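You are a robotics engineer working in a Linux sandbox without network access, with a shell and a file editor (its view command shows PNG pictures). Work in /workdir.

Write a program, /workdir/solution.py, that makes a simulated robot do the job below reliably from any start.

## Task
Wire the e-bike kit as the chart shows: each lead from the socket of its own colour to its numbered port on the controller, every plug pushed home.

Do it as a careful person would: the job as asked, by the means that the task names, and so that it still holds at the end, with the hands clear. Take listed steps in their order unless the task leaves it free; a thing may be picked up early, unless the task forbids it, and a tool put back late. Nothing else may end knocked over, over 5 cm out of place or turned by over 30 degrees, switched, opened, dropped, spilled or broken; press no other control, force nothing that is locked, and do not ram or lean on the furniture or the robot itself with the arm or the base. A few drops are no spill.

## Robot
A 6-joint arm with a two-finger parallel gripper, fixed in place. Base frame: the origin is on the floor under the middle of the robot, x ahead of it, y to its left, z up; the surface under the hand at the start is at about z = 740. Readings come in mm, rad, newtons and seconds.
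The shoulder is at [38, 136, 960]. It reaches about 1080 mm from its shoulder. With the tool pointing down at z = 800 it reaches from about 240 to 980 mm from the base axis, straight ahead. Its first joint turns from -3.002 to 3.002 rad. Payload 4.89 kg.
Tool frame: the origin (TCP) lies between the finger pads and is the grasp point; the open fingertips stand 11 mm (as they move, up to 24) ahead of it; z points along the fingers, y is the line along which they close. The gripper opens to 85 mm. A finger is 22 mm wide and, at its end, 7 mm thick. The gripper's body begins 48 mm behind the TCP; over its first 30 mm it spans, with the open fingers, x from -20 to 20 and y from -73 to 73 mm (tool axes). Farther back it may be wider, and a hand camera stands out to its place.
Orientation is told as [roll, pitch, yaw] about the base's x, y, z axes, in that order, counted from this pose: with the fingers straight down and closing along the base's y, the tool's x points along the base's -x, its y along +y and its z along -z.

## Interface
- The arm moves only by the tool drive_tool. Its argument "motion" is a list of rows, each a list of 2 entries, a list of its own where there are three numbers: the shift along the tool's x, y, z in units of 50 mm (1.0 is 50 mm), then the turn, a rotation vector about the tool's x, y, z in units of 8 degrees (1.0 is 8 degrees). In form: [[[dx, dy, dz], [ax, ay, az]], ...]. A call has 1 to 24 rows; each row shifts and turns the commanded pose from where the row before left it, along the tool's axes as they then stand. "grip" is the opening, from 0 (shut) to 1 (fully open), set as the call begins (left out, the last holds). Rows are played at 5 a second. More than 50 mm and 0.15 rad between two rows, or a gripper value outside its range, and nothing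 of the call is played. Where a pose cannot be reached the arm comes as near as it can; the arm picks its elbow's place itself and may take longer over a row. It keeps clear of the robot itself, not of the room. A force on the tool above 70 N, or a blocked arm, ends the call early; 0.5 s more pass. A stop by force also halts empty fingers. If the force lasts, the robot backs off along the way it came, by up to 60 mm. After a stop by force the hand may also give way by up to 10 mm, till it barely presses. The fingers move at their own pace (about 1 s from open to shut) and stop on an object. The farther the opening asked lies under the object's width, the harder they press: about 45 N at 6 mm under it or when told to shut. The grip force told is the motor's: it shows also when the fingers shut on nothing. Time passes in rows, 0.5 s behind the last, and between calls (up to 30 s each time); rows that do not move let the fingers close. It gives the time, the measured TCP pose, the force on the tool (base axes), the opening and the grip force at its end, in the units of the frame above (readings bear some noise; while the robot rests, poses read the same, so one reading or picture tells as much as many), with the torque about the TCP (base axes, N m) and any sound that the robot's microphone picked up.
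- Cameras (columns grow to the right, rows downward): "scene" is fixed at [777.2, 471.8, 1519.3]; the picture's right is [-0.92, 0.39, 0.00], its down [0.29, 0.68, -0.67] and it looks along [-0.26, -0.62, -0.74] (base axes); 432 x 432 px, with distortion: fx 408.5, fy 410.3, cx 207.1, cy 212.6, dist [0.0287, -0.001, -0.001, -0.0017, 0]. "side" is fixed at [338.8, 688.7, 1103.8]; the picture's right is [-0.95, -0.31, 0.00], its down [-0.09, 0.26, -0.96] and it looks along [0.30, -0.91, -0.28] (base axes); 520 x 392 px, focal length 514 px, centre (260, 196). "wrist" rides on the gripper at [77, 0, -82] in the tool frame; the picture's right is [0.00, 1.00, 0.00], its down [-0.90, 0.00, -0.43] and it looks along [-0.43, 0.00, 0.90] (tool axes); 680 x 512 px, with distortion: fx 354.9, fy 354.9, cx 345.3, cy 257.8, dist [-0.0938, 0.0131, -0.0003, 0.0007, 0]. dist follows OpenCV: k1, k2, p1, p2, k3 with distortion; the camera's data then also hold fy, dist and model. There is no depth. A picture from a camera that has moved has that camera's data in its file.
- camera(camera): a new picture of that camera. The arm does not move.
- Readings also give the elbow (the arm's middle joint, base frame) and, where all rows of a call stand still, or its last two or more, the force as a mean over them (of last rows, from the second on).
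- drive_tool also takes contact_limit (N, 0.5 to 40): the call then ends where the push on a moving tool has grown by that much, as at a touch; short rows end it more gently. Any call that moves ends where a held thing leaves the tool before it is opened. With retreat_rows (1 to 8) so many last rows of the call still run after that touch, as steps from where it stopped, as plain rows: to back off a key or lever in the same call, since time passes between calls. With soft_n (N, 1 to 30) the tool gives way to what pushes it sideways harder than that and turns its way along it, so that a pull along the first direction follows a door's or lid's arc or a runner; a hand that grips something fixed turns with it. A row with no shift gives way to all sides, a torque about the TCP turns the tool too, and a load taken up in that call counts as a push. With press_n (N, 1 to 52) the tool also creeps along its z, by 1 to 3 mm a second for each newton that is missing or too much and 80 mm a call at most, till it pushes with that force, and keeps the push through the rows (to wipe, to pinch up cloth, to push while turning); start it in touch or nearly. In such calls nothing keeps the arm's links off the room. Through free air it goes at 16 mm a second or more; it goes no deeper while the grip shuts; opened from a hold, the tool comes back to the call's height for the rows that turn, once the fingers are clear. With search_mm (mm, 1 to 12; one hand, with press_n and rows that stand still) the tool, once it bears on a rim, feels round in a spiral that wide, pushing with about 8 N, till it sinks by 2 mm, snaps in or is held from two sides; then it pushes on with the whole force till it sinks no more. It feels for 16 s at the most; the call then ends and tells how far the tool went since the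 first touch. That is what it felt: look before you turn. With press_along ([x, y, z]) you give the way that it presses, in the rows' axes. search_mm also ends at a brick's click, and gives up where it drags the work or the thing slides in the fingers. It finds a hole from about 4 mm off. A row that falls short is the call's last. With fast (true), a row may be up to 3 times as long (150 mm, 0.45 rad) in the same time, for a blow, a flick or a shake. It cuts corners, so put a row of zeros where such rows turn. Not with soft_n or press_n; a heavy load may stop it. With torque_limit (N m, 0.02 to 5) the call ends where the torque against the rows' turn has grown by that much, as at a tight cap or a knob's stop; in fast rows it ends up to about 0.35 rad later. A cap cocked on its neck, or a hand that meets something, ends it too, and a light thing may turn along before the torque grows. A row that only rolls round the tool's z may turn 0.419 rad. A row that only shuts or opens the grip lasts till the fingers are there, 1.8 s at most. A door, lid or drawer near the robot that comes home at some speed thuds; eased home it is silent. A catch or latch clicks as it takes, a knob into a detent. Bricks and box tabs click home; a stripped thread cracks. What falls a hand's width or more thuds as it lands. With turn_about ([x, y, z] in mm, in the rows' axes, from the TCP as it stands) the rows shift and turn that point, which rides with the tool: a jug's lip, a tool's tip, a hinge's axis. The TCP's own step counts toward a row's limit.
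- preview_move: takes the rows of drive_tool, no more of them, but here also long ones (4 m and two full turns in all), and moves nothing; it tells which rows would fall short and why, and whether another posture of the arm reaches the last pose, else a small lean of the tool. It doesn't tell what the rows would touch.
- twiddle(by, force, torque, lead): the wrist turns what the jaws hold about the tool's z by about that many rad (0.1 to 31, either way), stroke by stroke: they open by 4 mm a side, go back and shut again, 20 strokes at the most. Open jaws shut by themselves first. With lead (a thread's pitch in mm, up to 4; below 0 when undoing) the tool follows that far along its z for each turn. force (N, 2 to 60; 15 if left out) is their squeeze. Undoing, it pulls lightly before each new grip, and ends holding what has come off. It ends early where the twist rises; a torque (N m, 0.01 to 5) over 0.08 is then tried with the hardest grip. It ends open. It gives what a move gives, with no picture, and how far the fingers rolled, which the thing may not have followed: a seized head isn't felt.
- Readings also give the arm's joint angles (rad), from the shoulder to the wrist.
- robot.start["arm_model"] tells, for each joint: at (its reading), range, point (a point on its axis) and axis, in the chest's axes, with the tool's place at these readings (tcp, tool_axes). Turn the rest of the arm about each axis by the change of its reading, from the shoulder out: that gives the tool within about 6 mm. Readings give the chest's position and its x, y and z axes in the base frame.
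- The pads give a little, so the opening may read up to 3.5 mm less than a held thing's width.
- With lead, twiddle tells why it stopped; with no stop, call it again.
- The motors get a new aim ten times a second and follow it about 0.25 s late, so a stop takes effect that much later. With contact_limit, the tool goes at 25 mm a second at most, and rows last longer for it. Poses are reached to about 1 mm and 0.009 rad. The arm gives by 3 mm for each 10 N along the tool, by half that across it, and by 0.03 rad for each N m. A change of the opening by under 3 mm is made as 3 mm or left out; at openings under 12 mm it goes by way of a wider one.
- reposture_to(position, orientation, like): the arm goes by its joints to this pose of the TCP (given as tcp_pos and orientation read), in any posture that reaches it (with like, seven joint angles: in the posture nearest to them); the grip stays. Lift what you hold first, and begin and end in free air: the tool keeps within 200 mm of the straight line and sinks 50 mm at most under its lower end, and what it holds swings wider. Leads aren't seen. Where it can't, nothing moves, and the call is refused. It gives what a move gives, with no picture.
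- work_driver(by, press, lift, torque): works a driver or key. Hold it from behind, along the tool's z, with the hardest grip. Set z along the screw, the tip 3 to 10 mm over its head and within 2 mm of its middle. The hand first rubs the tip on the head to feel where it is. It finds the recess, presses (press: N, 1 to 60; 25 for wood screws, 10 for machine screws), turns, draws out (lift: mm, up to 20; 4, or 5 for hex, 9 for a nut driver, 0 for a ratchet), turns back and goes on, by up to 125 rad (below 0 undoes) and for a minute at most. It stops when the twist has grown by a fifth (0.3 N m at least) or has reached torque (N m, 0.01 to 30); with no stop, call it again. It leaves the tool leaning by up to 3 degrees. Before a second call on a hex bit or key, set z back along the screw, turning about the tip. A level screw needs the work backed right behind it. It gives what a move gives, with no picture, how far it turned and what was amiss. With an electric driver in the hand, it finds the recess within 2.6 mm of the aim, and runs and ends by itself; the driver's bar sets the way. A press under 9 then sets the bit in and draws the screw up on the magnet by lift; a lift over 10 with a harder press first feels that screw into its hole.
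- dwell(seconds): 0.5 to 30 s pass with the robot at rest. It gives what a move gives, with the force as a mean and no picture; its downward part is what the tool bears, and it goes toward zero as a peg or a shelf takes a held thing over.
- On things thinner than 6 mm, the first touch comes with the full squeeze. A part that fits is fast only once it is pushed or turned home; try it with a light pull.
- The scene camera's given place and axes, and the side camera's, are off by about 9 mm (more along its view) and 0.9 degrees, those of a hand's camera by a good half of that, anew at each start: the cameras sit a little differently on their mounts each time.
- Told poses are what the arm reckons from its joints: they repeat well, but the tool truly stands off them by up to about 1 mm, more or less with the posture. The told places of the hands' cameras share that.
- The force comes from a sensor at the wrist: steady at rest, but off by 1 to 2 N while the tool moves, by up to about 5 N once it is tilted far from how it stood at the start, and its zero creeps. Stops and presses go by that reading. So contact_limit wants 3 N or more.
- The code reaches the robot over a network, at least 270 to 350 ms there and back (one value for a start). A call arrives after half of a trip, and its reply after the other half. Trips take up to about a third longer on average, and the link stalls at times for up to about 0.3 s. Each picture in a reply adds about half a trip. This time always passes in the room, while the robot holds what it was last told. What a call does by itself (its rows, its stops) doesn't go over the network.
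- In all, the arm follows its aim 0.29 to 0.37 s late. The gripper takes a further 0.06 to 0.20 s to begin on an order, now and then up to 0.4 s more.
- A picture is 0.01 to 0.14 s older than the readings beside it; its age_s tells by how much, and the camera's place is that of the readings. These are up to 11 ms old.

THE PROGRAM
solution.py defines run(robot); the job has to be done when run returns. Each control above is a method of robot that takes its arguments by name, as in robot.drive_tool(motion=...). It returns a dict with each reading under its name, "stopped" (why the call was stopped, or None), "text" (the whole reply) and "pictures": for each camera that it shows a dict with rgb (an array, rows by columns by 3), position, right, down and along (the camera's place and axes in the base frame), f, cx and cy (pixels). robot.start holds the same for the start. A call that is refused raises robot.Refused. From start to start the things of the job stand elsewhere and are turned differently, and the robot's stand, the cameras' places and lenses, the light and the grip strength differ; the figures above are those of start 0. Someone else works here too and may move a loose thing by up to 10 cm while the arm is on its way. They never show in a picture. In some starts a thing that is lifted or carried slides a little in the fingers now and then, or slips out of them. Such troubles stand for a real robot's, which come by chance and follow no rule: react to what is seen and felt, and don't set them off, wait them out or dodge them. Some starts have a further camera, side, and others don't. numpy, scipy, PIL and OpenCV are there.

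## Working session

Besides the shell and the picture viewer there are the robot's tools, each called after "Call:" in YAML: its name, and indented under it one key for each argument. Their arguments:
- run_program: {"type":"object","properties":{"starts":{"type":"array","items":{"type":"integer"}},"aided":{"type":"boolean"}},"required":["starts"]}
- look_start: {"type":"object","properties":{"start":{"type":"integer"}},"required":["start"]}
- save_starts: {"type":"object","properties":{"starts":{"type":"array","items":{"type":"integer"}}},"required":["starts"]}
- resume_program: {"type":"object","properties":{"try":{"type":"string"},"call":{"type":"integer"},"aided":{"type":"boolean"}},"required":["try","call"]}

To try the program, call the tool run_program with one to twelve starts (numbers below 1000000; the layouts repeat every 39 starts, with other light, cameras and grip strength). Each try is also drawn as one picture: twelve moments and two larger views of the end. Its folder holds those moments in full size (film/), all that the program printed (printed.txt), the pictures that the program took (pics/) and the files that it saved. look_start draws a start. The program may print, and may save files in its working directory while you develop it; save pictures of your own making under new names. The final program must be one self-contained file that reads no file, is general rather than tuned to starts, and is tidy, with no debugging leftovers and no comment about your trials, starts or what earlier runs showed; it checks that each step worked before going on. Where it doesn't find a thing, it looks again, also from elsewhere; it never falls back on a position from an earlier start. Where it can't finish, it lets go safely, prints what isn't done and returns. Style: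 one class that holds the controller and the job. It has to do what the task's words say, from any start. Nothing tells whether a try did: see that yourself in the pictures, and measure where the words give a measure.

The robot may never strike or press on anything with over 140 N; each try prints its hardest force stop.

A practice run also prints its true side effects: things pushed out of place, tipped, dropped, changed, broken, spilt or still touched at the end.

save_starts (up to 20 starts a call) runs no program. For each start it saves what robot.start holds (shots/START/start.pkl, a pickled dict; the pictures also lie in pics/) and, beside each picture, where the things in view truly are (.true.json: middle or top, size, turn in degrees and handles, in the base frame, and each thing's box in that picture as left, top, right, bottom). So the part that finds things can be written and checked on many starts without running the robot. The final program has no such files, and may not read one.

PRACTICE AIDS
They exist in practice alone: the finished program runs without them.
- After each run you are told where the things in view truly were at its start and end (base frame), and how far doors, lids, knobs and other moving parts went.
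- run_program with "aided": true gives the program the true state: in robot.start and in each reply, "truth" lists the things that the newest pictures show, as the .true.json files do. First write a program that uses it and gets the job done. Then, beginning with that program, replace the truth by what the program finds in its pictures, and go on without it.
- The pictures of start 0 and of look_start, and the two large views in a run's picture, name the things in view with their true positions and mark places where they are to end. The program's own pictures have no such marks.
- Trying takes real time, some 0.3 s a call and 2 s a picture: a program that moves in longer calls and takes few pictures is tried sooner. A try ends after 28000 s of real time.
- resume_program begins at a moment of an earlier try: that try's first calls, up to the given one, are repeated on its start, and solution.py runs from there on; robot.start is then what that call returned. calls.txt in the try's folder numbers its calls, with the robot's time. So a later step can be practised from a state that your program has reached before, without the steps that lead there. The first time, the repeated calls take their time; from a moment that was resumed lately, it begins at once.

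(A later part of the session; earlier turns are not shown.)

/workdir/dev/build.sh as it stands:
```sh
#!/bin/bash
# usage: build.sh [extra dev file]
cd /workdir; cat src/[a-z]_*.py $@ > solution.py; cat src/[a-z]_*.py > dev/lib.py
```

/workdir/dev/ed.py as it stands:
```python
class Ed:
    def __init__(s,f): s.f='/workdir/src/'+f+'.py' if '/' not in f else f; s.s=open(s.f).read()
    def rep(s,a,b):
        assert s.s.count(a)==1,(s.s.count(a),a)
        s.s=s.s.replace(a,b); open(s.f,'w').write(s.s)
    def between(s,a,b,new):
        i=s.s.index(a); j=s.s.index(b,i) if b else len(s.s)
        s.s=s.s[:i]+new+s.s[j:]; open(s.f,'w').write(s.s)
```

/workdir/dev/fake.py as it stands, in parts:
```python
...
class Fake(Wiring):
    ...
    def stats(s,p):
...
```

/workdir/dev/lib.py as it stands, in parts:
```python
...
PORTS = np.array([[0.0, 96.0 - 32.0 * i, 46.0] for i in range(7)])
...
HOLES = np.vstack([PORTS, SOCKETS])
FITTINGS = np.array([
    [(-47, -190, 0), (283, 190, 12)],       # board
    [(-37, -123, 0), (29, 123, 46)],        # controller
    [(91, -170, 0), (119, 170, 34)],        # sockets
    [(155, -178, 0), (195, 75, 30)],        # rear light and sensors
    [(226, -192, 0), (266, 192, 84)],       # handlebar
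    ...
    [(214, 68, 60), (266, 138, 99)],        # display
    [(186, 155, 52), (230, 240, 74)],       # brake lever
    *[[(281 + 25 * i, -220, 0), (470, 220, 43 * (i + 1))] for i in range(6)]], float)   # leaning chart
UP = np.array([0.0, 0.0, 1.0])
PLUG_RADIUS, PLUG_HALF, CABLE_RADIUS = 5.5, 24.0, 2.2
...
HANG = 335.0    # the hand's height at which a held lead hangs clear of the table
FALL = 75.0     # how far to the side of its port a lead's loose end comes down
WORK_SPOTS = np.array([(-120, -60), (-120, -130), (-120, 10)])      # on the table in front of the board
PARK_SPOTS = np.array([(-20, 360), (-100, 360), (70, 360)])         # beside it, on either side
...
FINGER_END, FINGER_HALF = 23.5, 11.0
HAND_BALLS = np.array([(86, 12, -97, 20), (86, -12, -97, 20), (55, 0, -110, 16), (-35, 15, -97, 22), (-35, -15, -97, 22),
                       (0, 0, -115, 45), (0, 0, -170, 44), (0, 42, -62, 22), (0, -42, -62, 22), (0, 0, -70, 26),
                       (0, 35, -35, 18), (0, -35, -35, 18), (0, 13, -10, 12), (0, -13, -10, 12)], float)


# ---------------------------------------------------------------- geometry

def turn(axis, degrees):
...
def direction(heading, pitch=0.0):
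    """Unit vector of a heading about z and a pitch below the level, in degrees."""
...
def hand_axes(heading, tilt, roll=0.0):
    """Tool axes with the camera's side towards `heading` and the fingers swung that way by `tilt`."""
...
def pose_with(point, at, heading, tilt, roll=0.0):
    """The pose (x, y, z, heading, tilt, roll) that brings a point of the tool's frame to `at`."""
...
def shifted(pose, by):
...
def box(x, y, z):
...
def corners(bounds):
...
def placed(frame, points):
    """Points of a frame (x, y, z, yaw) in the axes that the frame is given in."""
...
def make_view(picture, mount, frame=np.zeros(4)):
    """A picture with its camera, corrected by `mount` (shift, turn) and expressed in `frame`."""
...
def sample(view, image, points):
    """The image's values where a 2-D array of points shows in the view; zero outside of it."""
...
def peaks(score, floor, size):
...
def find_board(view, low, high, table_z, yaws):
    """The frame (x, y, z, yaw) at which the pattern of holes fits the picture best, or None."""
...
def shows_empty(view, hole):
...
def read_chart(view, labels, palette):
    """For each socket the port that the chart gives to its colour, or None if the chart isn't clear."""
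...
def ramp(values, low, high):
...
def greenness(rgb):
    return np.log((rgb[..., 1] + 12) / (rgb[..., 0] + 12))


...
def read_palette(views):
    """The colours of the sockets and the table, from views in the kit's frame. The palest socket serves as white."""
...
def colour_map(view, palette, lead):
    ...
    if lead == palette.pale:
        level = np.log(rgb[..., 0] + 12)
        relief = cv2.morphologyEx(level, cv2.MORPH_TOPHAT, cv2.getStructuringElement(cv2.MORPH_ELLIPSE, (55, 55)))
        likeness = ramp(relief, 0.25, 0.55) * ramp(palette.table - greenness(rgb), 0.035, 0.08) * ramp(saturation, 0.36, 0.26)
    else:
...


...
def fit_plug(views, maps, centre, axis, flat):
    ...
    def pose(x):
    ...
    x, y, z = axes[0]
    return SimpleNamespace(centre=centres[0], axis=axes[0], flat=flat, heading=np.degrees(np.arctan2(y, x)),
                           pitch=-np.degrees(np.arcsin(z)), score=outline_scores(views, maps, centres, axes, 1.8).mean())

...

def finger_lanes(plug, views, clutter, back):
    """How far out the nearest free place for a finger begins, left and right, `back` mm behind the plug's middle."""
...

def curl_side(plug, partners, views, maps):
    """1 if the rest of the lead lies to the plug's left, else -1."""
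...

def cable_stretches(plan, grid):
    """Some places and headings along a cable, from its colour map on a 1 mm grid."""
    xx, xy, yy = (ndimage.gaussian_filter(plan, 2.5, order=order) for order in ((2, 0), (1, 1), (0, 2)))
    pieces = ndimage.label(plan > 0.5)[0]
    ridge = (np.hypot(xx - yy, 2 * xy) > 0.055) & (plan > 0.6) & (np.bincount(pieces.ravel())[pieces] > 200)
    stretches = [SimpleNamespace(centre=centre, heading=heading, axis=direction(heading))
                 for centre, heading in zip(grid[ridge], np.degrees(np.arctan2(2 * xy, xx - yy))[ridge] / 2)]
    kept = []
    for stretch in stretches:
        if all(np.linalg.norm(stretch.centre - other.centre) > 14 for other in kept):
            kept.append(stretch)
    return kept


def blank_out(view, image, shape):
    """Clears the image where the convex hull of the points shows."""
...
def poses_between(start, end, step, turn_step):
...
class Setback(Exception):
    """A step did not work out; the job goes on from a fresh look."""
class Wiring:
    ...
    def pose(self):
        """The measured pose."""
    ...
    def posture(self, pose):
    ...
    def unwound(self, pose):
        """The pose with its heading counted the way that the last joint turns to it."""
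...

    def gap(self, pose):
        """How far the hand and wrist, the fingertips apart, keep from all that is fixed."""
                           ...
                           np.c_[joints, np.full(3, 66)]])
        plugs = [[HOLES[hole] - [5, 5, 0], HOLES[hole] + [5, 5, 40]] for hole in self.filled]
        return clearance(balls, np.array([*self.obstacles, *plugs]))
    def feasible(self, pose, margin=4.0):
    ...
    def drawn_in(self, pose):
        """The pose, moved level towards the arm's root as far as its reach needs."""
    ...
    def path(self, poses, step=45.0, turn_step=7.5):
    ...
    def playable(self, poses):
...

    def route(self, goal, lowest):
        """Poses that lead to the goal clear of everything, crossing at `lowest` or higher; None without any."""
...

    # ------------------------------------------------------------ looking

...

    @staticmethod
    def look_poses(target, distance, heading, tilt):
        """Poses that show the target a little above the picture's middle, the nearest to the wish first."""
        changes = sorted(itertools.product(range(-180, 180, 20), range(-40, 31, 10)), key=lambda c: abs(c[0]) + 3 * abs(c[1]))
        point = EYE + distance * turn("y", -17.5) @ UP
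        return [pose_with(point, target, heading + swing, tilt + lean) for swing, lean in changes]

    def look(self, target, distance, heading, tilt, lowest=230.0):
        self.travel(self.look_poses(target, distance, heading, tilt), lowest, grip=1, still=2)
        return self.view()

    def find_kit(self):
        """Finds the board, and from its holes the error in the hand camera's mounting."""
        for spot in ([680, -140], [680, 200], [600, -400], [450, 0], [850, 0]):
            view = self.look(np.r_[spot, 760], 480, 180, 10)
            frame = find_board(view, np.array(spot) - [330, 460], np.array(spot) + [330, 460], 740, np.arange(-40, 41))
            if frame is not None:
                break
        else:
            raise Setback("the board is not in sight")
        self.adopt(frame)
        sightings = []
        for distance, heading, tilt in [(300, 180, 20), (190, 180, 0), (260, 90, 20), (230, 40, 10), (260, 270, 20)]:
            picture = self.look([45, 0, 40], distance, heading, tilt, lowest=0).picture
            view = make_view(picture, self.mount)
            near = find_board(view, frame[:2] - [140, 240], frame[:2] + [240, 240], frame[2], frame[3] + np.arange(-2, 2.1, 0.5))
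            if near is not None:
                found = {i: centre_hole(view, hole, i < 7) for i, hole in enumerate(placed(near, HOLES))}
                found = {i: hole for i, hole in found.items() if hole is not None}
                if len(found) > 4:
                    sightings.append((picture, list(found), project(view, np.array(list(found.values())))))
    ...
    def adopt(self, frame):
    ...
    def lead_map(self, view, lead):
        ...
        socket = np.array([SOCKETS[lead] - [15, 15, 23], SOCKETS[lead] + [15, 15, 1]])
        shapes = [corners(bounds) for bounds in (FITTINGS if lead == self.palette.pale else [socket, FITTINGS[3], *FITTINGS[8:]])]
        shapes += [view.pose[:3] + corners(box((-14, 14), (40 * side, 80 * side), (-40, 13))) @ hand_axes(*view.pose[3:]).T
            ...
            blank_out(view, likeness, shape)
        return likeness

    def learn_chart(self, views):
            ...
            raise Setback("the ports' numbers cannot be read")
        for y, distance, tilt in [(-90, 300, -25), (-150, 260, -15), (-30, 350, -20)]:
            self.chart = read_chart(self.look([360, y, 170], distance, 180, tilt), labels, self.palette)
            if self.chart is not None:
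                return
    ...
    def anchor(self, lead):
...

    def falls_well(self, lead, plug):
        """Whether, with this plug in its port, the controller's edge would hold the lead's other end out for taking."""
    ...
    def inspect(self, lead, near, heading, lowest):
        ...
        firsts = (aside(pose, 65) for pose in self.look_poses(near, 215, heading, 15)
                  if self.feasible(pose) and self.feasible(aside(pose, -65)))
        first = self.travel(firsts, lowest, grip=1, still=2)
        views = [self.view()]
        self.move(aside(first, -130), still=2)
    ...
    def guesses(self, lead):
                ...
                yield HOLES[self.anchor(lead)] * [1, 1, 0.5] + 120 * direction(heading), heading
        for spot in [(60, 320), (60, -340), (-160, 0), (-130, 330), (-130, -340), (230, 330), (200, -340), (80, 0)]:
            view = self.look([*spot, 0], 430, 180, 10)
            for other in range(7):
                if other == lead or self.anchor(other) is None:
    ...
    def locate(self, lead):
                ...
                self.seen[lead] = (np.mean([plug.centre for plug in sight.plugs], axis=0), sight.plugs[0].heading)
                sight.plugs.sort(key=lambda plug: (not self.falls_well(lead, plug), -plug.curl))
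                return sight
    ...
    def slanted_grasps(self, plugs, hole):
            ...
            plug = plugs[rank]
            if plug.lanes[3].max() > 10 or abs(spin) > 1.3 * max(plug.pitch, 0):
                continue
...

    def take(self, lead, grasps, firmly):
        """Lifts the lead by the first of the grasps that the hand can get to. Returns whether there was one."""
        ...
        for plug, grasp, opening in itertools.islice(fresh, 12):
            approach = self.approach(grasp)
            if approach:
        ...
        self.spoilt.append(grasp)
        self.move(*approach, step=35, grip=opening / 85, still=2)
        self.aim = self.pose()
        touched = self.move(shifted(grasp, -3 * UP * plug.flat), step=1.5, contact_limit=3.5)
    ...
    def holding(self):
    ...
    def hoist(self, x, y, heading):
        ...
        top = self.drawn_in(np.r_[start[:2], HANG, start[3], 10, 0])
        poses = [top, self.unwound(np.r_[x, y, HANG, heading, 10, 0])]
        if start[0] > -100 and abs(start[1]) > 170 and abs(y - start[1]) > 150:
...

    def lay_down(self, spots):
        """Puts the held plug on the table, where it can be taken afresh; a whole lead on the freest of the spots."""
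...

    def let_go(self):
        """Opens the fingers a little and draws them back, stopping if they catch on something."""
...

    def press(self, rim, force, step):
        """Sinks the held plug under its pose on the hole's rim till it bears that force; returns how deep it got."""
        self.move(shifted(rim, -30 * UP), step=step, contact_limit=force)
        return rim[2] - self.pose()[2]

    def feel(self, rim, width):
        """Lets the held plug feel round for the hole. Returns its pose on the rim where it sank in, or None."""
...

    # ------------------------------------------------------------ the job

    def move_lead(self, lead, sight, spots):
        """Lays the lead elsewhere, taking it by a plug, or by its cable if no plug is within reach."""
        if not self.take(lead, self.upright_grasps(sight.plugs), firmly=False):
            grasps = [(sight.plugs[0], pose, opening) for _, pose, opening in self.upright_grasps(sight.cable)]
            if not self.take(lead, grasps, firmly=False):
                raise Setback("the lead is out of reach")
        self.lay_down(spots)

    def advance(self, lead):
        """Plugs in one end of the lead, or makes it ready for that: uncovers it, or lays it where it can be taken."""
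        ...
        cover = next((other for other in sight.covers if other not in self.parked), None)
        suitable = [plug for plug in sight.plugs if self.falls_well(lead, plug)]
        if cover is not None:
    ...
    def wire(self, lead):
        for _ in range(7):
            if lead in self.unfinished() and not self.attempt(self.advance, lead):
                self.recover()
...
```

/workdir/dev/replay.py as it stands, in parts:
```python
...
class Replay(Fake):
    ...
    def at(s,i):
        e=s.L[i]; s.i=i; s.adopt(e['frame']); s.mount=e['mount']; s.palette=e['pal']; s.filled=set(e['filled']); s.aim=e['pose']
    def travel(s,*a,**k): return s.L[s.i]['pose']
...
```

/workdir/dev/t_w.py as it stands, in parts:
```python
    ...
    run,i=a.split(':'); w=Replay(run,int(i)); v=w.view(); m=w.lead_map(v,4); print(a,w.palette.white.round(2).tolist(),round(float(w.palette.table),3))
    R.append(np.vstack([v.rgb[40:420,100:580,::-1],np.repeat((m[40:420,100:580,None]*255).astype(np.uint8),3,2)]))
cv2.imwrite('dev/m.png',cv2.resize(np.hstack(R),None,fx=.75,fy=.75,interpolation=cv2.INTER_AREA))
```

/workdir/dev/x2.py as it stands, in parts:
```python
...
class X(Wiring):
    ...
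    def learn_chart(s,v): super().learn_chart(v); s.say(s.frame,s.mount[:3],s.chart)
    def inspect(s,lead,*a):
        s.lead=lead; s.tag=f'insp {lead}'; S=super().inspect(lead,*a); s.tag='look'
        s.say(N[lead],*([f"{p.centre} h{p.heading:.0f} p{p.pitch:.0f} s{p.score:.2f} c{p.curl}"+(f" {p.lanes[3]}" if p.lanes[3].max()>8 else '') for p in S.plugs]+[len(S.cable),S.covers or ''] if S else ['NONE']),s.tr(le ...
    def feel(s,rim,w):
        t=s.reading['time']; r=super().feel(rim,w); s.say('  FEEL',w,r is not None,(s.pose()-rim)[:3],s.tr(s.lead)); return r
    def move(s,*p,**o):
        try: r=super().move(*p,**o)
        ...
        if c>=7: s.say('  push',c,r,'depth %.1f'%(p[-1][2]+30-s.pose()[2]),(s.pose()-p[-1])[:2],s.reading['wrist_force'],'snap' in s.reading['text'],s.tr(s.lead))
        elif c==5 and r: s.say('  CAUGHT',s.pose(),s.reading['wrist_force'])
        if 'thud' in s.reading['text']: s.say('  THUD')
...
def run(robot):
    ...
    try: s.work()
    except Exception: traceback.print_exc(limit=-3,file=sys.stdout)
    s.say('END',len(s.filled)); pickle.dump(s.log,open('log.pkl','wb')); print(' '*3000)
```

```bash
cd /workdir && python3 - <<'E'
import sys; sys.path.insert(0,'dev')
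from ed import Ed
b=Ed('b_see')
b.rep("    return np.log((rgb[..., 1] + 12) / (rgb[..., 0] + 12))","    return np.log(rgb + 12) @ [-0.5, 1, -0.5]")
b.rep("level = np.log(rgb[..., 0] + 12)","level = np.log(rgb[..., 2] + 12)")
b.rep("likeness = ramp(relief, 0.25, 0.55) * ramp(palette.table - greenness(rgb), 0.035, 0.08) * ramp(saturation, 0.36, 0.26)",
"likeness = ramp(greenness(rgb) / palette.table, 0.7, 0.4) * ramp(saturation, 0.4, 0.3) * (0.5 + 0.5 * ramp(relief, 0.15, 0.45))")
r=Ed('/workdir/dev/replay.py')
r.rep("s.palette=e['pal'];","s.palette=read_palette([make_view(q['pic'],e['mount'],e['frame']) for q in s.L[1:6]]);")
t=Ed('/workdir/dev/t_w.py')
t.rep("v.rgb[40:420,100:580,::-1]","v.rgb[...,::-1]"); t.rep("m[40:420,100:580,None]","m[...,None]"); t.rep("fx=.75,fy=.75","fx=.55,fy=.55")
E
dev/build.sh dev/x2.py; python3 dev/t_w.py 014_start9:37 014_start9:38 014_start5:41 014_start23:49 >/dev/null
```

```text
(no output)
```

View /workdir/dev/m.png

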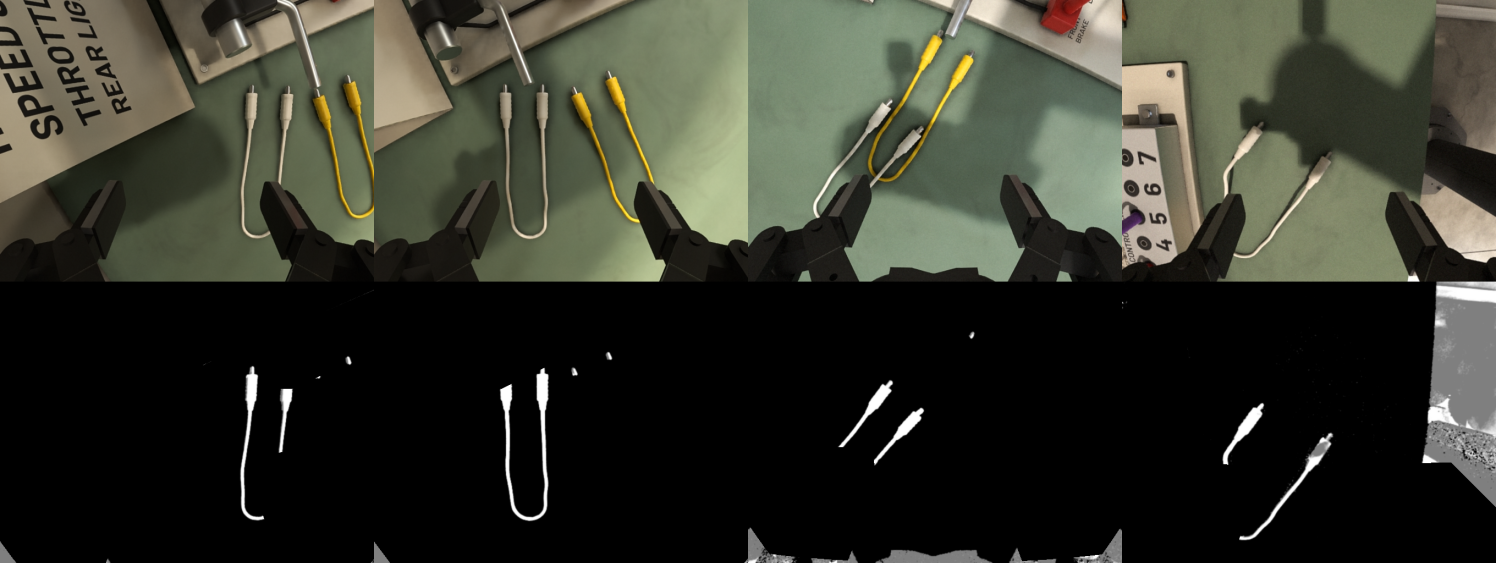

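```bash
cd /workdir && cat > dev/t_mask.py <<'E'
from replay import *
R=[]
B=[box((186,203),(172,240),(56,70)),box((192,230),(152,182),(52,80))]
H=[box((-12,12),(41*s,52*s),(-30,12)) for s in (1,-1)]+[box((-15,15),(40*s,70*s),(-60,-26)) for s in (1,-1)]+[box((-22,22),(-75,75),(-70,-46))]
for a in sys.argv[1:]:
    run,i=a.split(':'); w=Replay(run,int(i)); v=w.view(); im=np.clip(v.rgb[...,::-1]*1.3,0,255).astype(np.uint8)
    for sh in [corners(b) for b in B]+[v.pose[:3]+corners(b)@hand_axes(*v.pose[3:]).T for b in H]:
        m=np.ones(im.shape[:2],np.uint8); blank_out(v,m,sh); im[cv2.morphologyEx(m,cv2.MORPH_GRADIENT,np.ones((2,2)))>0]=(255,255,0)
    R.append(im)
cv2.imwrite('dev/m.png',np.vstack([np.hstack(R[:2]),np.hstack(R[2:])]))
E
python3 dev/t_mask.py 014_start9:38 014_start5:40 012_start30:58 014_start9:37
```

```text
(no output)
```

View /workdir/dev/m.png

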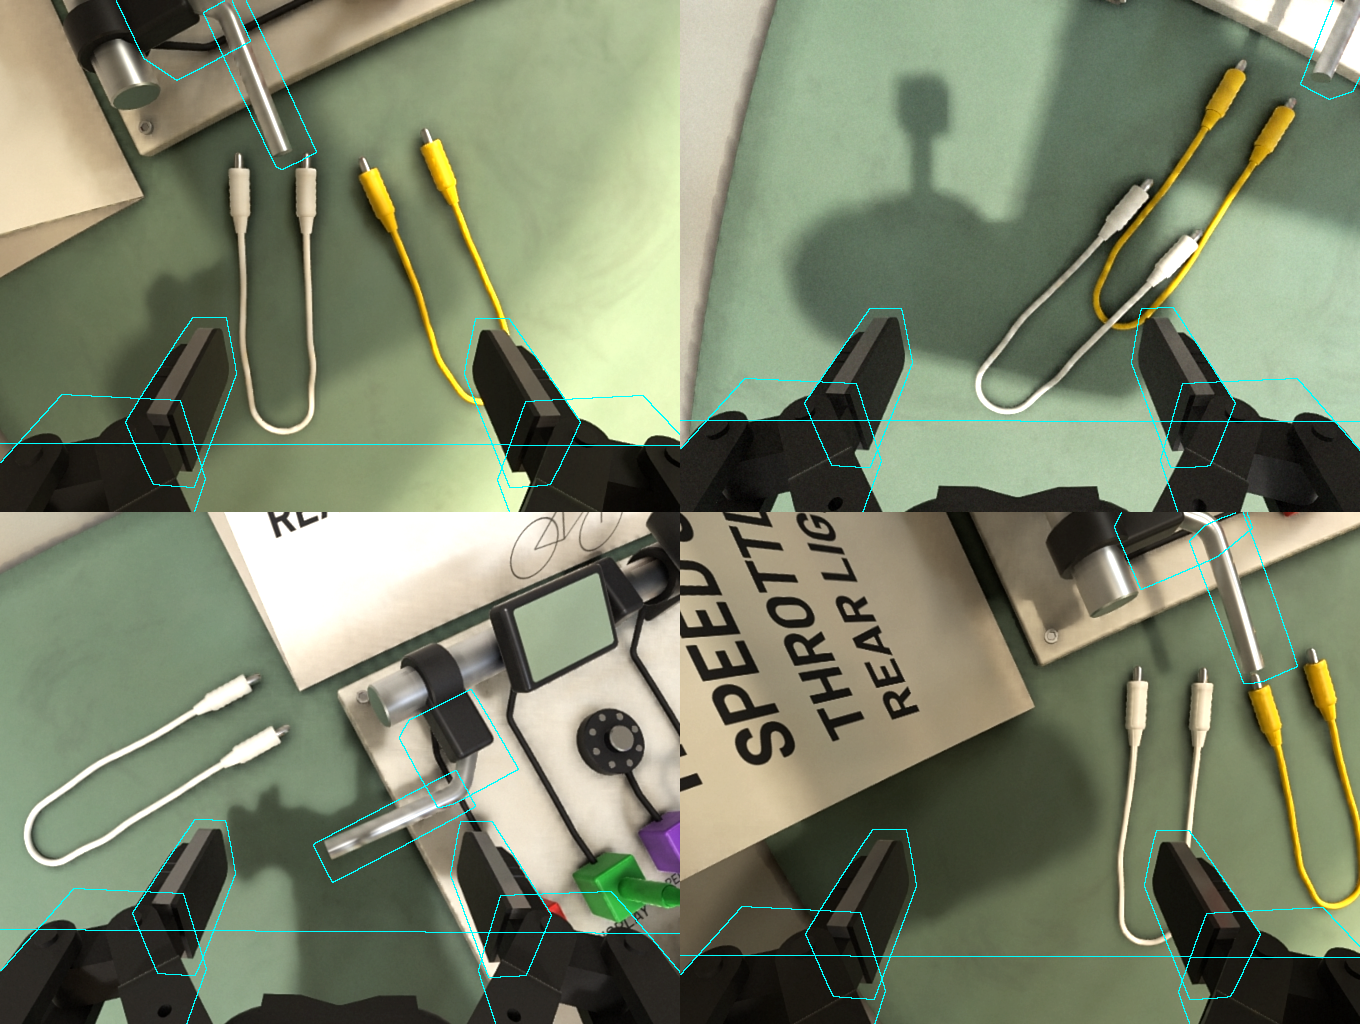

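```bash
cd /workdir && python3 - <<'E'
import sys; sys.path.insert(0,'dev')
from ed import Ed
a=Ed('a_geo')
a.rep("    [(186, 155, 52), (230, 240, 74)],       # brake lever\n","    [(192, 150, 52), (230, 178, 80)],       # brake lever's hinge\n    [(188, 165, 55), (203, 239, 71)],       # brake lever\n")
a.rep("[(-120, -60), (-120, -130), (-120, 10)]","[(-125, -60), (-125, -130), (-125, 10)]")
a.rep('''(0, 13, -10, 12), (0, -13, -10, 12)], float)
''','''(0, 13, -10, 12), (0, -13, -10, 12)], float)
OPEN_GRIPPER = np.array([[(-12, 41, -30), (12, 52, 12)], [(-12, -52, -30), (12, -41, 12)], [(-15, 40, -60), (15, 70, -26)],
                         [(-15, -70, -60), (15, -40, -26)], [(-20, -75, -70), (20, 75, -50)]], float)
''')
b=Ed('b_see')
b.rep("axis=axes[0], flat=flat, heading=np.degrees(np.arctan2(y, x)),\n                           pitch=-np.degrees(np.arcsin(z)), score=","axis=axes[0], flat=flat, radius=PLUG_RADIUS,\n                           heading=np.degrees(np.arctan2(y, x)), pitch=-np.degrees(np.arcsin(z)),\n                           score=")
b.between("def finger_lanes","def curl_side",'''def finger_lanes(part, views, clutter, back):
    """How far out of its way a finger has to go, left and right of a plug or cable, `back` mm behind its middle."""
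    along, out = np.arange(-FINGER_HALF, FINGER_HALF) - back, part.radius + np.arange(2.5, 30)
    left = direction(part.heading + 90)
    lanes = []
    for side in (left, -left):
        points = (part.centre + along[:, None] * part.axis + out[:, None, None] * side) * [1, 1, 0] + 3 * UP
        taken = np.min([sample(view, image, points) for view, image in zip(views, clutter)], axis=0)
        blocked = np.convolve((taken > 0.55).sum(axis=1), np.ones(8), "valid") > 3
        lanes.append(np.argmin(np.r_[blocked, False]))
    return np.array(lanes)


''')
b.between("def cable_stretches","def blank_out",'''def cable_stretches(plan, grid):
    """Some places and headings along a cable, from its colour map on a 1 mm grid."""
    xx, xy, yy = (ndimage.gaussian_filter(plan, 2.5, order=order) for order in ((2, 0), (1, 1), (0, 2)))
    pieces = ndimage.label(plan > 0.55)[0]
    ridge = np.hypot(xx - yy, 2 * xy) * (plan > 0.6) * (np.bincount(pieces.ravel())[pieces] > 200)
    stretches = []
    for cell in map(tuple, peaks(ridge, 0.055, 1)):
        if all(np.linalg.norm(grid[cell] - other.centre) > 12 for other in stretches):
            heading = np.degrees(np.arctan2(2 * xy[cell], xx[cell] - yy[cell])) / 2
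            stretches.append(SimpleNamespace(centre=grid[cell], heading=heading, axis=direction(heading), radius=CABLE_RADIUS))
    return stretches


''')
e=Ed('d_job')
e.between("    def gap(self","        plugs = [[HOLES",'''    def gap(self, pose, opening=None):
        """How far the hand and wrist keep from all that is fixed; with an opening, the fingertips as well."""
        joints = (self.posture(pose).joints - self.frame[:3]) @ turn("z", self.frame[3])
        tips = [] if opening is None else [(0, share * (opening + 7), 10, 14) for share in np.linspace(-0.5, 0.5, 5)]
        hand = np.array([*HAND_BALLS, *tips])
        balls = np.vstack([np.c_[pose[:3] + hand[:, :3] @ hand_axes(*pose[3:]).T, hand[:, 3]], np.c_[joints, np.full(3, 66)]])
''')
e.between("    def route(self","    # ------------------------------------------------------------ looking",'''    def route(self, goal, lowest, opening):
        """Poses that lead to the goal clear of everything, crossing at `lowest` or higher; None without any."""
        margin = min(2, self.gap(self.aim, opening) - 1)
        for height in (lowest, lowest + 70, lowest + 140):
            ends = [shifted(pose, max(height - pose[2], 0) * UP) for pose in (self.aim, self.unwound(goal))]
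            poses = [self.drawn_in(pose) for pose in [ends[0]] + poses_between(*ends, 180, 60)] + [goal]
            if all(self.gap(pose, opening) > margin for pose in self.path(poses, 25)[3:]) and self.playable(poses):
                return poses
        return None

    def travel(self, goals, lowest, opening, **options):
        """Goes to the first of the goals that can be reached, and returns it; None if there is none."""
        for goal in itertools.islice((goal for goal in goals if self.feasible(goal) and self.gap(goal, opening) > 4), 12):
            poses = self.route(goal, lowest, opening)
            if poses:
                self.move(*poses, **options)
                return goal
        return None

''')
e.between("    def look(self","        self.adopt(frame)",'''    def looks(self, wishes, lowest=230.0):
        """A view for each (target, distance, heading, tilt) that the arm can get to."""
        for wish in wishes:
            if self.travel(self.look_poses(*wish), lowest, 85, grip=1, still=2) is not None:
                yield self.view()

    def find_kit(self):
        """Finds the board, and from its holes the error in the hand camera's mounting."""
        spots = [(680, -140), (680, 200), (600, -400), (450, 0), (850, 0)]
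        for view in self.looks(([*spot, 760], 480, 180, 10) for spot in spots):
            frame = find_board(view, view.eye[:2] - [270, 460], view.eye[:2] + [390, 460], 740, np.arange(-40, 41))
            if frame is not None:
                break
        else:
            raise Setback("the board is not in sight")
''')
e.rep('''        for distance, heading, tilt in [(300, 180, 20), (190, 180, 0), (260, 90, 20), (230, 40, 10), (260, 270, 20)]:
            picture = self.look([45, 0, 40], distance, heading, tilt, lowest=0).picture
''','''        angles = [(300, 180, 20), (190, 180, 0), (260, 90, 20), (230, 40, 10), (260, 270, 20)]
        for picture in (view.picture for view in self.looks((([45, 0, 40], *angle) for angle in angles), lowest=0)):
''')
e.between("        shapes = [corners(bounds) for bounds in (FITTINGS","        return likeness",'''        for bounds in FITTINGS if lead == self.palette.pale else [socket, FITTINGS[3], *FITTINGS[-6:]]:
            blank_out(view, likeness, corners(bounds))
        for bounds in OPEN_GRIPPER:
            blank_out(view, likeness, view.pose[:3] + corners(bounds) @ hand_axes(*view.pose[3:]).T)
''')
e.rep('''        for y, distance, tilt in [(-90, 300, -25), (-150, 260, -15), (-30, 350, -20)]:
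            self.chart = read_chart(self.look([360, y, 170], distance, 180, tilt), labels, self.palette)
''','''        angles = [(-90, 300, -25), (-150, 260, -15), (-30, 350, -20)]
        for view in self.looks(([360, y, 170], distance, 180, tilt) for y, distance, tilt in angles):
            self.chart = read_chart(view, labels, self.palette)
''')
e.rep('''                  if self.feasible(pose) and self.feasible(aside(pose, -65)))
        first = self.travel(firsts, lowest, grip=1, still=2)
''','''                  if all(self.feasible(aside(pose, by)) and self.gap(aside(pose, by), 85) > 8 for by in (0, -65)))
        first = self.travel(firsts, lowest, 85, grip=1, still=2)
        if first is None:
            return None
''')
e.rep('''        for spot in [(60, 320), (60, -340), (-160, 0), (-130, 330), (-130, -340), (230, 330), (200, -340), (80, 0)]:
            view = self.look([*spot, 0], 430, 180, 10)
''','''        spots = [(60, 320), (60, -340), (-160, 0), (-130, -340), (200, -340), (80, 0), (230, 330), (-130, 330)]
        for view in self.looks(([*spot, 0], 430, 180, 10) for spot in spots):
''')
e.rep("if plug.lanes[3].max() > 10 or","if plug.lanes[3].max() > 1 or")
e.between("    @staticmethod\n    def upright_grasps","    def take(self",'''    @staticmethod
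    def upright_grasps(sight):
        """Poses and openings that take a plug or else the cable from above, just to move the lead, the surest first."""
        parts = [(rank, plug, plug) for rank, plug in enumerate(sight.plugs)]
        for stretch in sight.cable:
            plug = min(sight.plugs, key=lambda plug: np.linalg.norm(np.cross(stretch.centre - plug.centre, plug.axis)))
            parts.append((7 + np.linalg.norm(stretch.centre - plug.centre) / 15, plug, stretch))
        grasps = []
        for (cost, plug, part), flip, skew, tilt, roll in itertools.product(
                parts, (0, 180), (0, -15, 15, -30, 30), (0, -14, 14, -28, 28, -42, 42), (0, -8, 8)):
            if roll and part is not plug:
                continue
            back = min(part.lanes, key=lambda key: part.lanes[key].sum())
            left, right = part.radius + 4 + part.lanes[back] + abs(skew) / 4
            heading = part.heading + flip + skew
            point = np.array([-FINGER_HALF * tilt / 42, 0, FINGER_END])
            ends = corners(box((-FINGER_HALF, FINGER_HALF), np.array([-1, 1]) * (left + right + 14) / 2, [FINGER_END] * 2))
            spot = part.centre - back * part.axis + (left - right) / 2 * direction(part.heading + 90)
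            spot[2] = max(spot[2] - 7, ((point - ends) @ hand_axes(heading, tilt, roll)[2]).max())
            cost += flip / 90 + abs(skew) / 2 + abs(tilt) / 8 + abs(roll) + 15 * np.sqrt(part.lanes[back].sum())
            grasps.append((cost, plug, pose_with(point, spot, heading, tilt, roll), left + right))
        return [grasp[1:] for grasp in sorted(grasps, key=lambda grasp: grasp[0])]

    def approach(self, pose, opening):
        """The poses that lead down to a grasp, or None."""
        above = self.drawn_in(shifted(pose, 50 * UP))
        poses = self.route(above, 0, opening) if self.feasible(above) else None
        return poses + [shifted(pose, 16 * UP)] if poses and self.playable(poses + [pose]) else None

''')
e.rep("self.approach(grasp)","self.approach(grasp, opening)")
e.rep("        self.move(*approach, step=35, grip=opening / 85, still=2)\n","        self.move(self.aim, grip=opening / 85)\n        self.move(*approach, step=35, still=2)\n")
e.rep("poses = [top, self.unwound(np.r_[x, y, HANG, heading, 10, 0])]","poses = [top, self.drawn_in(self.unwound(np.r_[x, y, HANG, heading, 10, 0]))]")
e.between("    def lay_down(self","    def let_go(self",'''    def spread_out(self, spots):
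        """Lowers the held lead onto the freest of the spots. Returns the plug's place and heading, and the pose for it."""
        lead, plug, grasp = self.held.lead, self.held.plug, self.held.grasp
        others = [(place - 70 * direction(heading))[:2] for other, (place, heading) in self.seen.items()
                  if other != lead and self.anchor(other) is None]
        spot = max(spots, key=lambda spot: min([170] + [np.linalg.norm(place - spot) for place in others]))
        for swing, lean in itertools.product((120, 105, 90, 60), (1, 0.5, 0)):
            heading = 180 - swing * plug.curl
            centre = np.r_[spot, PLUG_RADIUS] + 65 * direction(heading)
            pose = np.r_[placed(np.r_[centre, heading - plug.heading], grasp[:3] - plug.centre),
                         grasp[3] + heading - plug.heading, lean * grasp[4:]]
            pose[2] = max(pose[2], FINGER_END)
            if self.feasible(pose) and self.feasible(np.r_[pose[:2], 150, pose[3], 10, 0]):
                break
        # The other plug touches down to one side and is left there, so that the two come to lie apart.
        x, y, _ = centre - 16 * direction(heading) + 30 * direction(heading + 90 * plug.curl)
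        self.hoist(x, y, pose[3])
        self.move(shifted(self.aim, -(50 + np.linalg.norm((pose[:3] - centre)[:2])) * UP), shifted(pose, 25 * UP), step=25)
        return centre, heading, pose

    def lay_down(self, spots):
        """Puts what the hand holds on the table, where it can be taken afresh."""
        lead = self.held.lead
        if self.anchor(lead) is None:
            centre, heading, pose = self.spread_out(spots)
        else:
            centre, heading = self.landing(lead), 180
            pose = self.holding_pose(centre + PLUG_HALF * direction(heading, 23), heading, 23)
            if self.travel([shifted(pose, 25 * UP)], 240 if self.aim[0] > -60 else 0, 12, step=25) is None:
                raise Setback("no way leads back to the table")
        self.move(pose, step=3, contact_limit=4)
        self.seen[lead] = (centre, heading)
        self.let_go()

''')
e.between("    def feel(self","    # ------------------------------------------------------------ the job",'''    def feel(self, rim):
        """Lets the plug that stands on the rim feel round for the hole. Returns its pose on the rim above that."""
        for width in (2.5, 7):
            touch = self.aim[2]
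            self.move(self.aim, still=4, press_n=9, search_mm=width, press_along=(-UP @ hand_axes(*rim[3:])).tolist())
            self.aim = self.pose()
            if touch - self.aim[2] > 3.2 or "sank" in self.reading["text"] or self.snapped():
                break
        else:
            raise Setback("the plug did not find the hole")
        along = direction(rim[3])
        off = (self.aim - rim)[:3] @ along
        if abs(off) > 2.5 and not self.snapped():
            # A plug that is off this way has mostly swung between the pads; with its tip in the hole, this rights it.
            self.move(shifted(self.aim, 1.5 * UP), shifted(self.aim, 1.5 * UP - 0.6 * off * along), step=1)
        return np.r_[self.aim[:2], rim[2:]]

    def snapped(self):
        return "snap" in self.reading["text"]

    def plug_in(self, hole, heading):
        """Sets the held plug into the hole and pushes till it is heard to snap home."""
        if not self.holding():
            raise Setback("the plug left the fingers")
        rim = self.holding_pose(HOLES[hole], heading, 90)
        self.aim = self.pose()
        self.move(shifted(rim, 4 * UP), step=5, still=2)
        self.aim = self.pose()
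        if self.press(rim, 16) < 2.8 and not self.snapped():
            rim = self.feel(rim)
        for force in (20, 26):
            if not self.snapped():
                self.press(rim, force)
        if not self.snapped():
            raise Setback("the plug did not go home")
        self.filled.add(hole)

    def check(self):
        """Looks the board over, and strikes off the holes that show empty."""
        for view in self.looks((([50, y, 40], 330, 180, 10) for y in (-90, 0, 90)), lowest=260):
            self.filled -= {hole for hole in self.filled if shows_empty(view, HOLES[hole])}

''')
e.rep("def press(self, rim, force, step):","def press(self, rim, force):")
e.rep("step=step, contact_limit=force)","step=1.6, contact_limit=force)")
e.between("    def move_lead(self","    def advance(self",'''    def move_lead(self, lead, sight, spots):
        if not self.take(lead, self.upright_grasps(sight), firmly=False):
            raise Setback("the lead is out of reach")
        self.lay_down(spots)

''')
e.rep("suitable = [plug for plug in sight.plugs if self.falls_well(lead, plug)]","suitable = [plug for plug in sight.plugs if self.suitable(lead, plug)]")
e.rep("(not self.falls_well(lead, plug), -plug.curl)","(not self.suitable(lead, plug), -plug.curl)")
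e.between("    def falls_well(","    def inspect(",'''    def suitable(self, lead, plug):
        """Whether the plug can go in next. A first one must lie flat and leave the other end over the controller's edge."""
        return self.anchor(lead) is not None or (plug.flat and abs(PORTS[self.chart[lead], 1] - FALL * plug.curl) < 115)

''')
e.rep("        for _ in range(7):\n            if lead in","        for _ in range(10):\n            if lead in")
x=Ed('/workdir/dev/x2.py')
x.between("    def feel","    def move","")
x.rep("        elif c==5 and r:","        elif 'search_mm' in o: s.say('  FEEL',o['search_mm'],(p[-1]-s.pose())[:3],str(s.reading['stopped'])[18:40],s.tr(s.lead))\n        elif c==5 and r:")
x.rep("traceback.print_exc(limit=-3,file=sys.stdout)","print('Trace',traceback.format_exc(limit=-2)[-400:] if s.reading['time']<LIMIT else 'LIMIT')")
E
dev/build.sh dev/x2.py; cat > dev/t_cab.py <<'E'
from replay import *
for a in sys.argv[1:]:
    run,i=a.split(':'); w=Replay(run,int(i)); t=time.time(); S=w.insp(); print(a,[(p.centre,int(p.heading),round(float(p.score),2),list(p.lanes.values())) for p in S.plugs],S.covers,len(S.cable))
    G=w.upright_grasps(S)
    for i,g in itertools.islice(((i,g) for i,g in enumerate(G) if w.feasible(g[1])),2): print('  ',i,g[1],g[2],w.stats(g[1]),bool(w.approach(*g[1:])),round(time.time()-t))
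E
python3 dev/t_cab.py 012_start30:53 014_start5:40 014_start5:60 014_start5:65 014_start23:37 014_start23:59 014_start30:51 014_start9:37 014_start22:36| sed 's/array//g'
```

```text
012_start30:53 [(([313., 255.,   6.]), -87, 0.86, [([0, 0]), ([0, 0]), ([0, 0])]), (([273., 253.,   6.]), -87, 0.84, [([0, 0]), ([0, 0]), ([0, 0])])] [] 19
   671 [268. 409.  25.  29.  42.   0.] 12.4 [  9.  38. 775.   8.] False 2
   812 [268. 409.  25. 209. -42.   0.] 12.4 [  9.  38. 775. 162.] False 2
014_start5:40 [(([246., 325.,   6.]), -108, 0.88, [([0, 7]), ([0, 7]), ([0, 8])]), (([204., 342.,   6.]), -111, 0.83, [([0, 8]), ([0, 6]), ([0, 9])])] [] 22
   0 [259. 363.  24.  69.   0.   0.] 12.4 [ 22.  78. 738.  64.] True 2
   1 [264. 375.  24.  67.   0.   0.] 12.4 [ 22.  71. 745.  61.] True 2
014_start5:60 [(([ -19., -295.,    6.]), 87, 0.72, [([11,  0]), ([11,  0]), ([10,  0])]), (([ -32., -297.,    6.]), 88, 0.69, [([ 0, 11]), ([ 0, 11]), ([ 0, 11])])] [] 5
   0 [ -40. -353.   24.   78.    0.    0.] 12.4 [ 22. 136. 680. 130.] True 2
   1 [ -39. -351.   25.   78.  -14.    0.] 12.4 [ 23. 169. 647. 127.] True 2
014_start5:65 [(([-139.,  -71.,    6.]), 78, 0.96, [([ 0, 18]), ([ 0, 18]), ([ 0, 18])]), (([-120.,  -67.,    6.]), 90, 0.96, [([19,  0]), ([17,  0]), ([20,  0])])] [6] 20
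   0 [-119.  -97.   24.  -90.    0.    0.] 12.4 [ 22. 369. 445.  36.] True 2
   1 [-119. -114.   24.  -89.    0.    0.] 12.4 [ 22. 359. 456.  34.] True 2
014_start23:37 [(([181., 306.,   6.]), -84, 0.85, [([ 0, 21]), ([ 0, 21]), ([0, 0])]), (([160., 304.,   6.]), -76, 0.82, [([0, 0]), ([21,  0]), ([0, 0])])] [] 18
   0 [180. 318.  24. -85.   0.   0.] 19.0 [ 22.  38. 777.  86.] True 2
   1 [159. 307.  24. -76.   0.   0.] 19.0 [ 22.  62. 754.  77.] True 2
014_start23:59 [(([-120.,    6.,    6.]), 93, 0.79, [([13,  0]), ([12,  0]), ([13,  0])]), (([-134.,    5.,    6.]), 86, 0.79, [([ 0, 13]), ([ 0, 12]), ([ 0, 13])])] [] 18
   0 [-137.  -30.   24.   85.    0.    0.] 12.4 [ 22. 379. 436. 106.] True 2
   1 [-117.  -30.   24.  -84.    0.    0.] 12.4 [ 22. 359. 456.  54.] True 2
014_start30:51 [(([-120., -126.,    6.]), -89, 0.79, [([0, 0]), ([0, 0]), ([0, 0])])] [] 10
   0 [-120. -123.   24.  -89.    0.    0.] 19.0 [ 22. 354. 460.  56.] True 2
   1 [-120. -125.   25.  -89.  -14.    0.] 19.0 [ 23. 333. 481.  50.] True 2
014_start9:37 [(([203., 252.,   6.]), -115, 0.87, [([0, 0]), ([0, 0]), ([0, 0])]), (([239., 235.,   6.]), -115, 0.87, [([0, 0]), ([0, 0]), ([0, 0])])] [] 20
   3 [ 205.  257.   25. -115.   14.    0.] 19.0 [ 15. 158. 657. 111.] False 2
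   9 [ 206.  259.   26. -115.   28.    0.] 19.0 [ 20. 121. 695. 117.] False 2
014_start22:36 [(([-114.,  -26.,   12.]), -168, 0.95, [([0, 0]), ([0, 0]), ([0, 0])])] [] 0
   0 [-111.  -26.   29. -168.    0.    0.] 19.0 [ 27. 469. 344. 120.] True 1
   1 [-113.  -26.   30. -168.  -14.    0.] 19.0 [ 27. 518. 297. 113.] True 1
```

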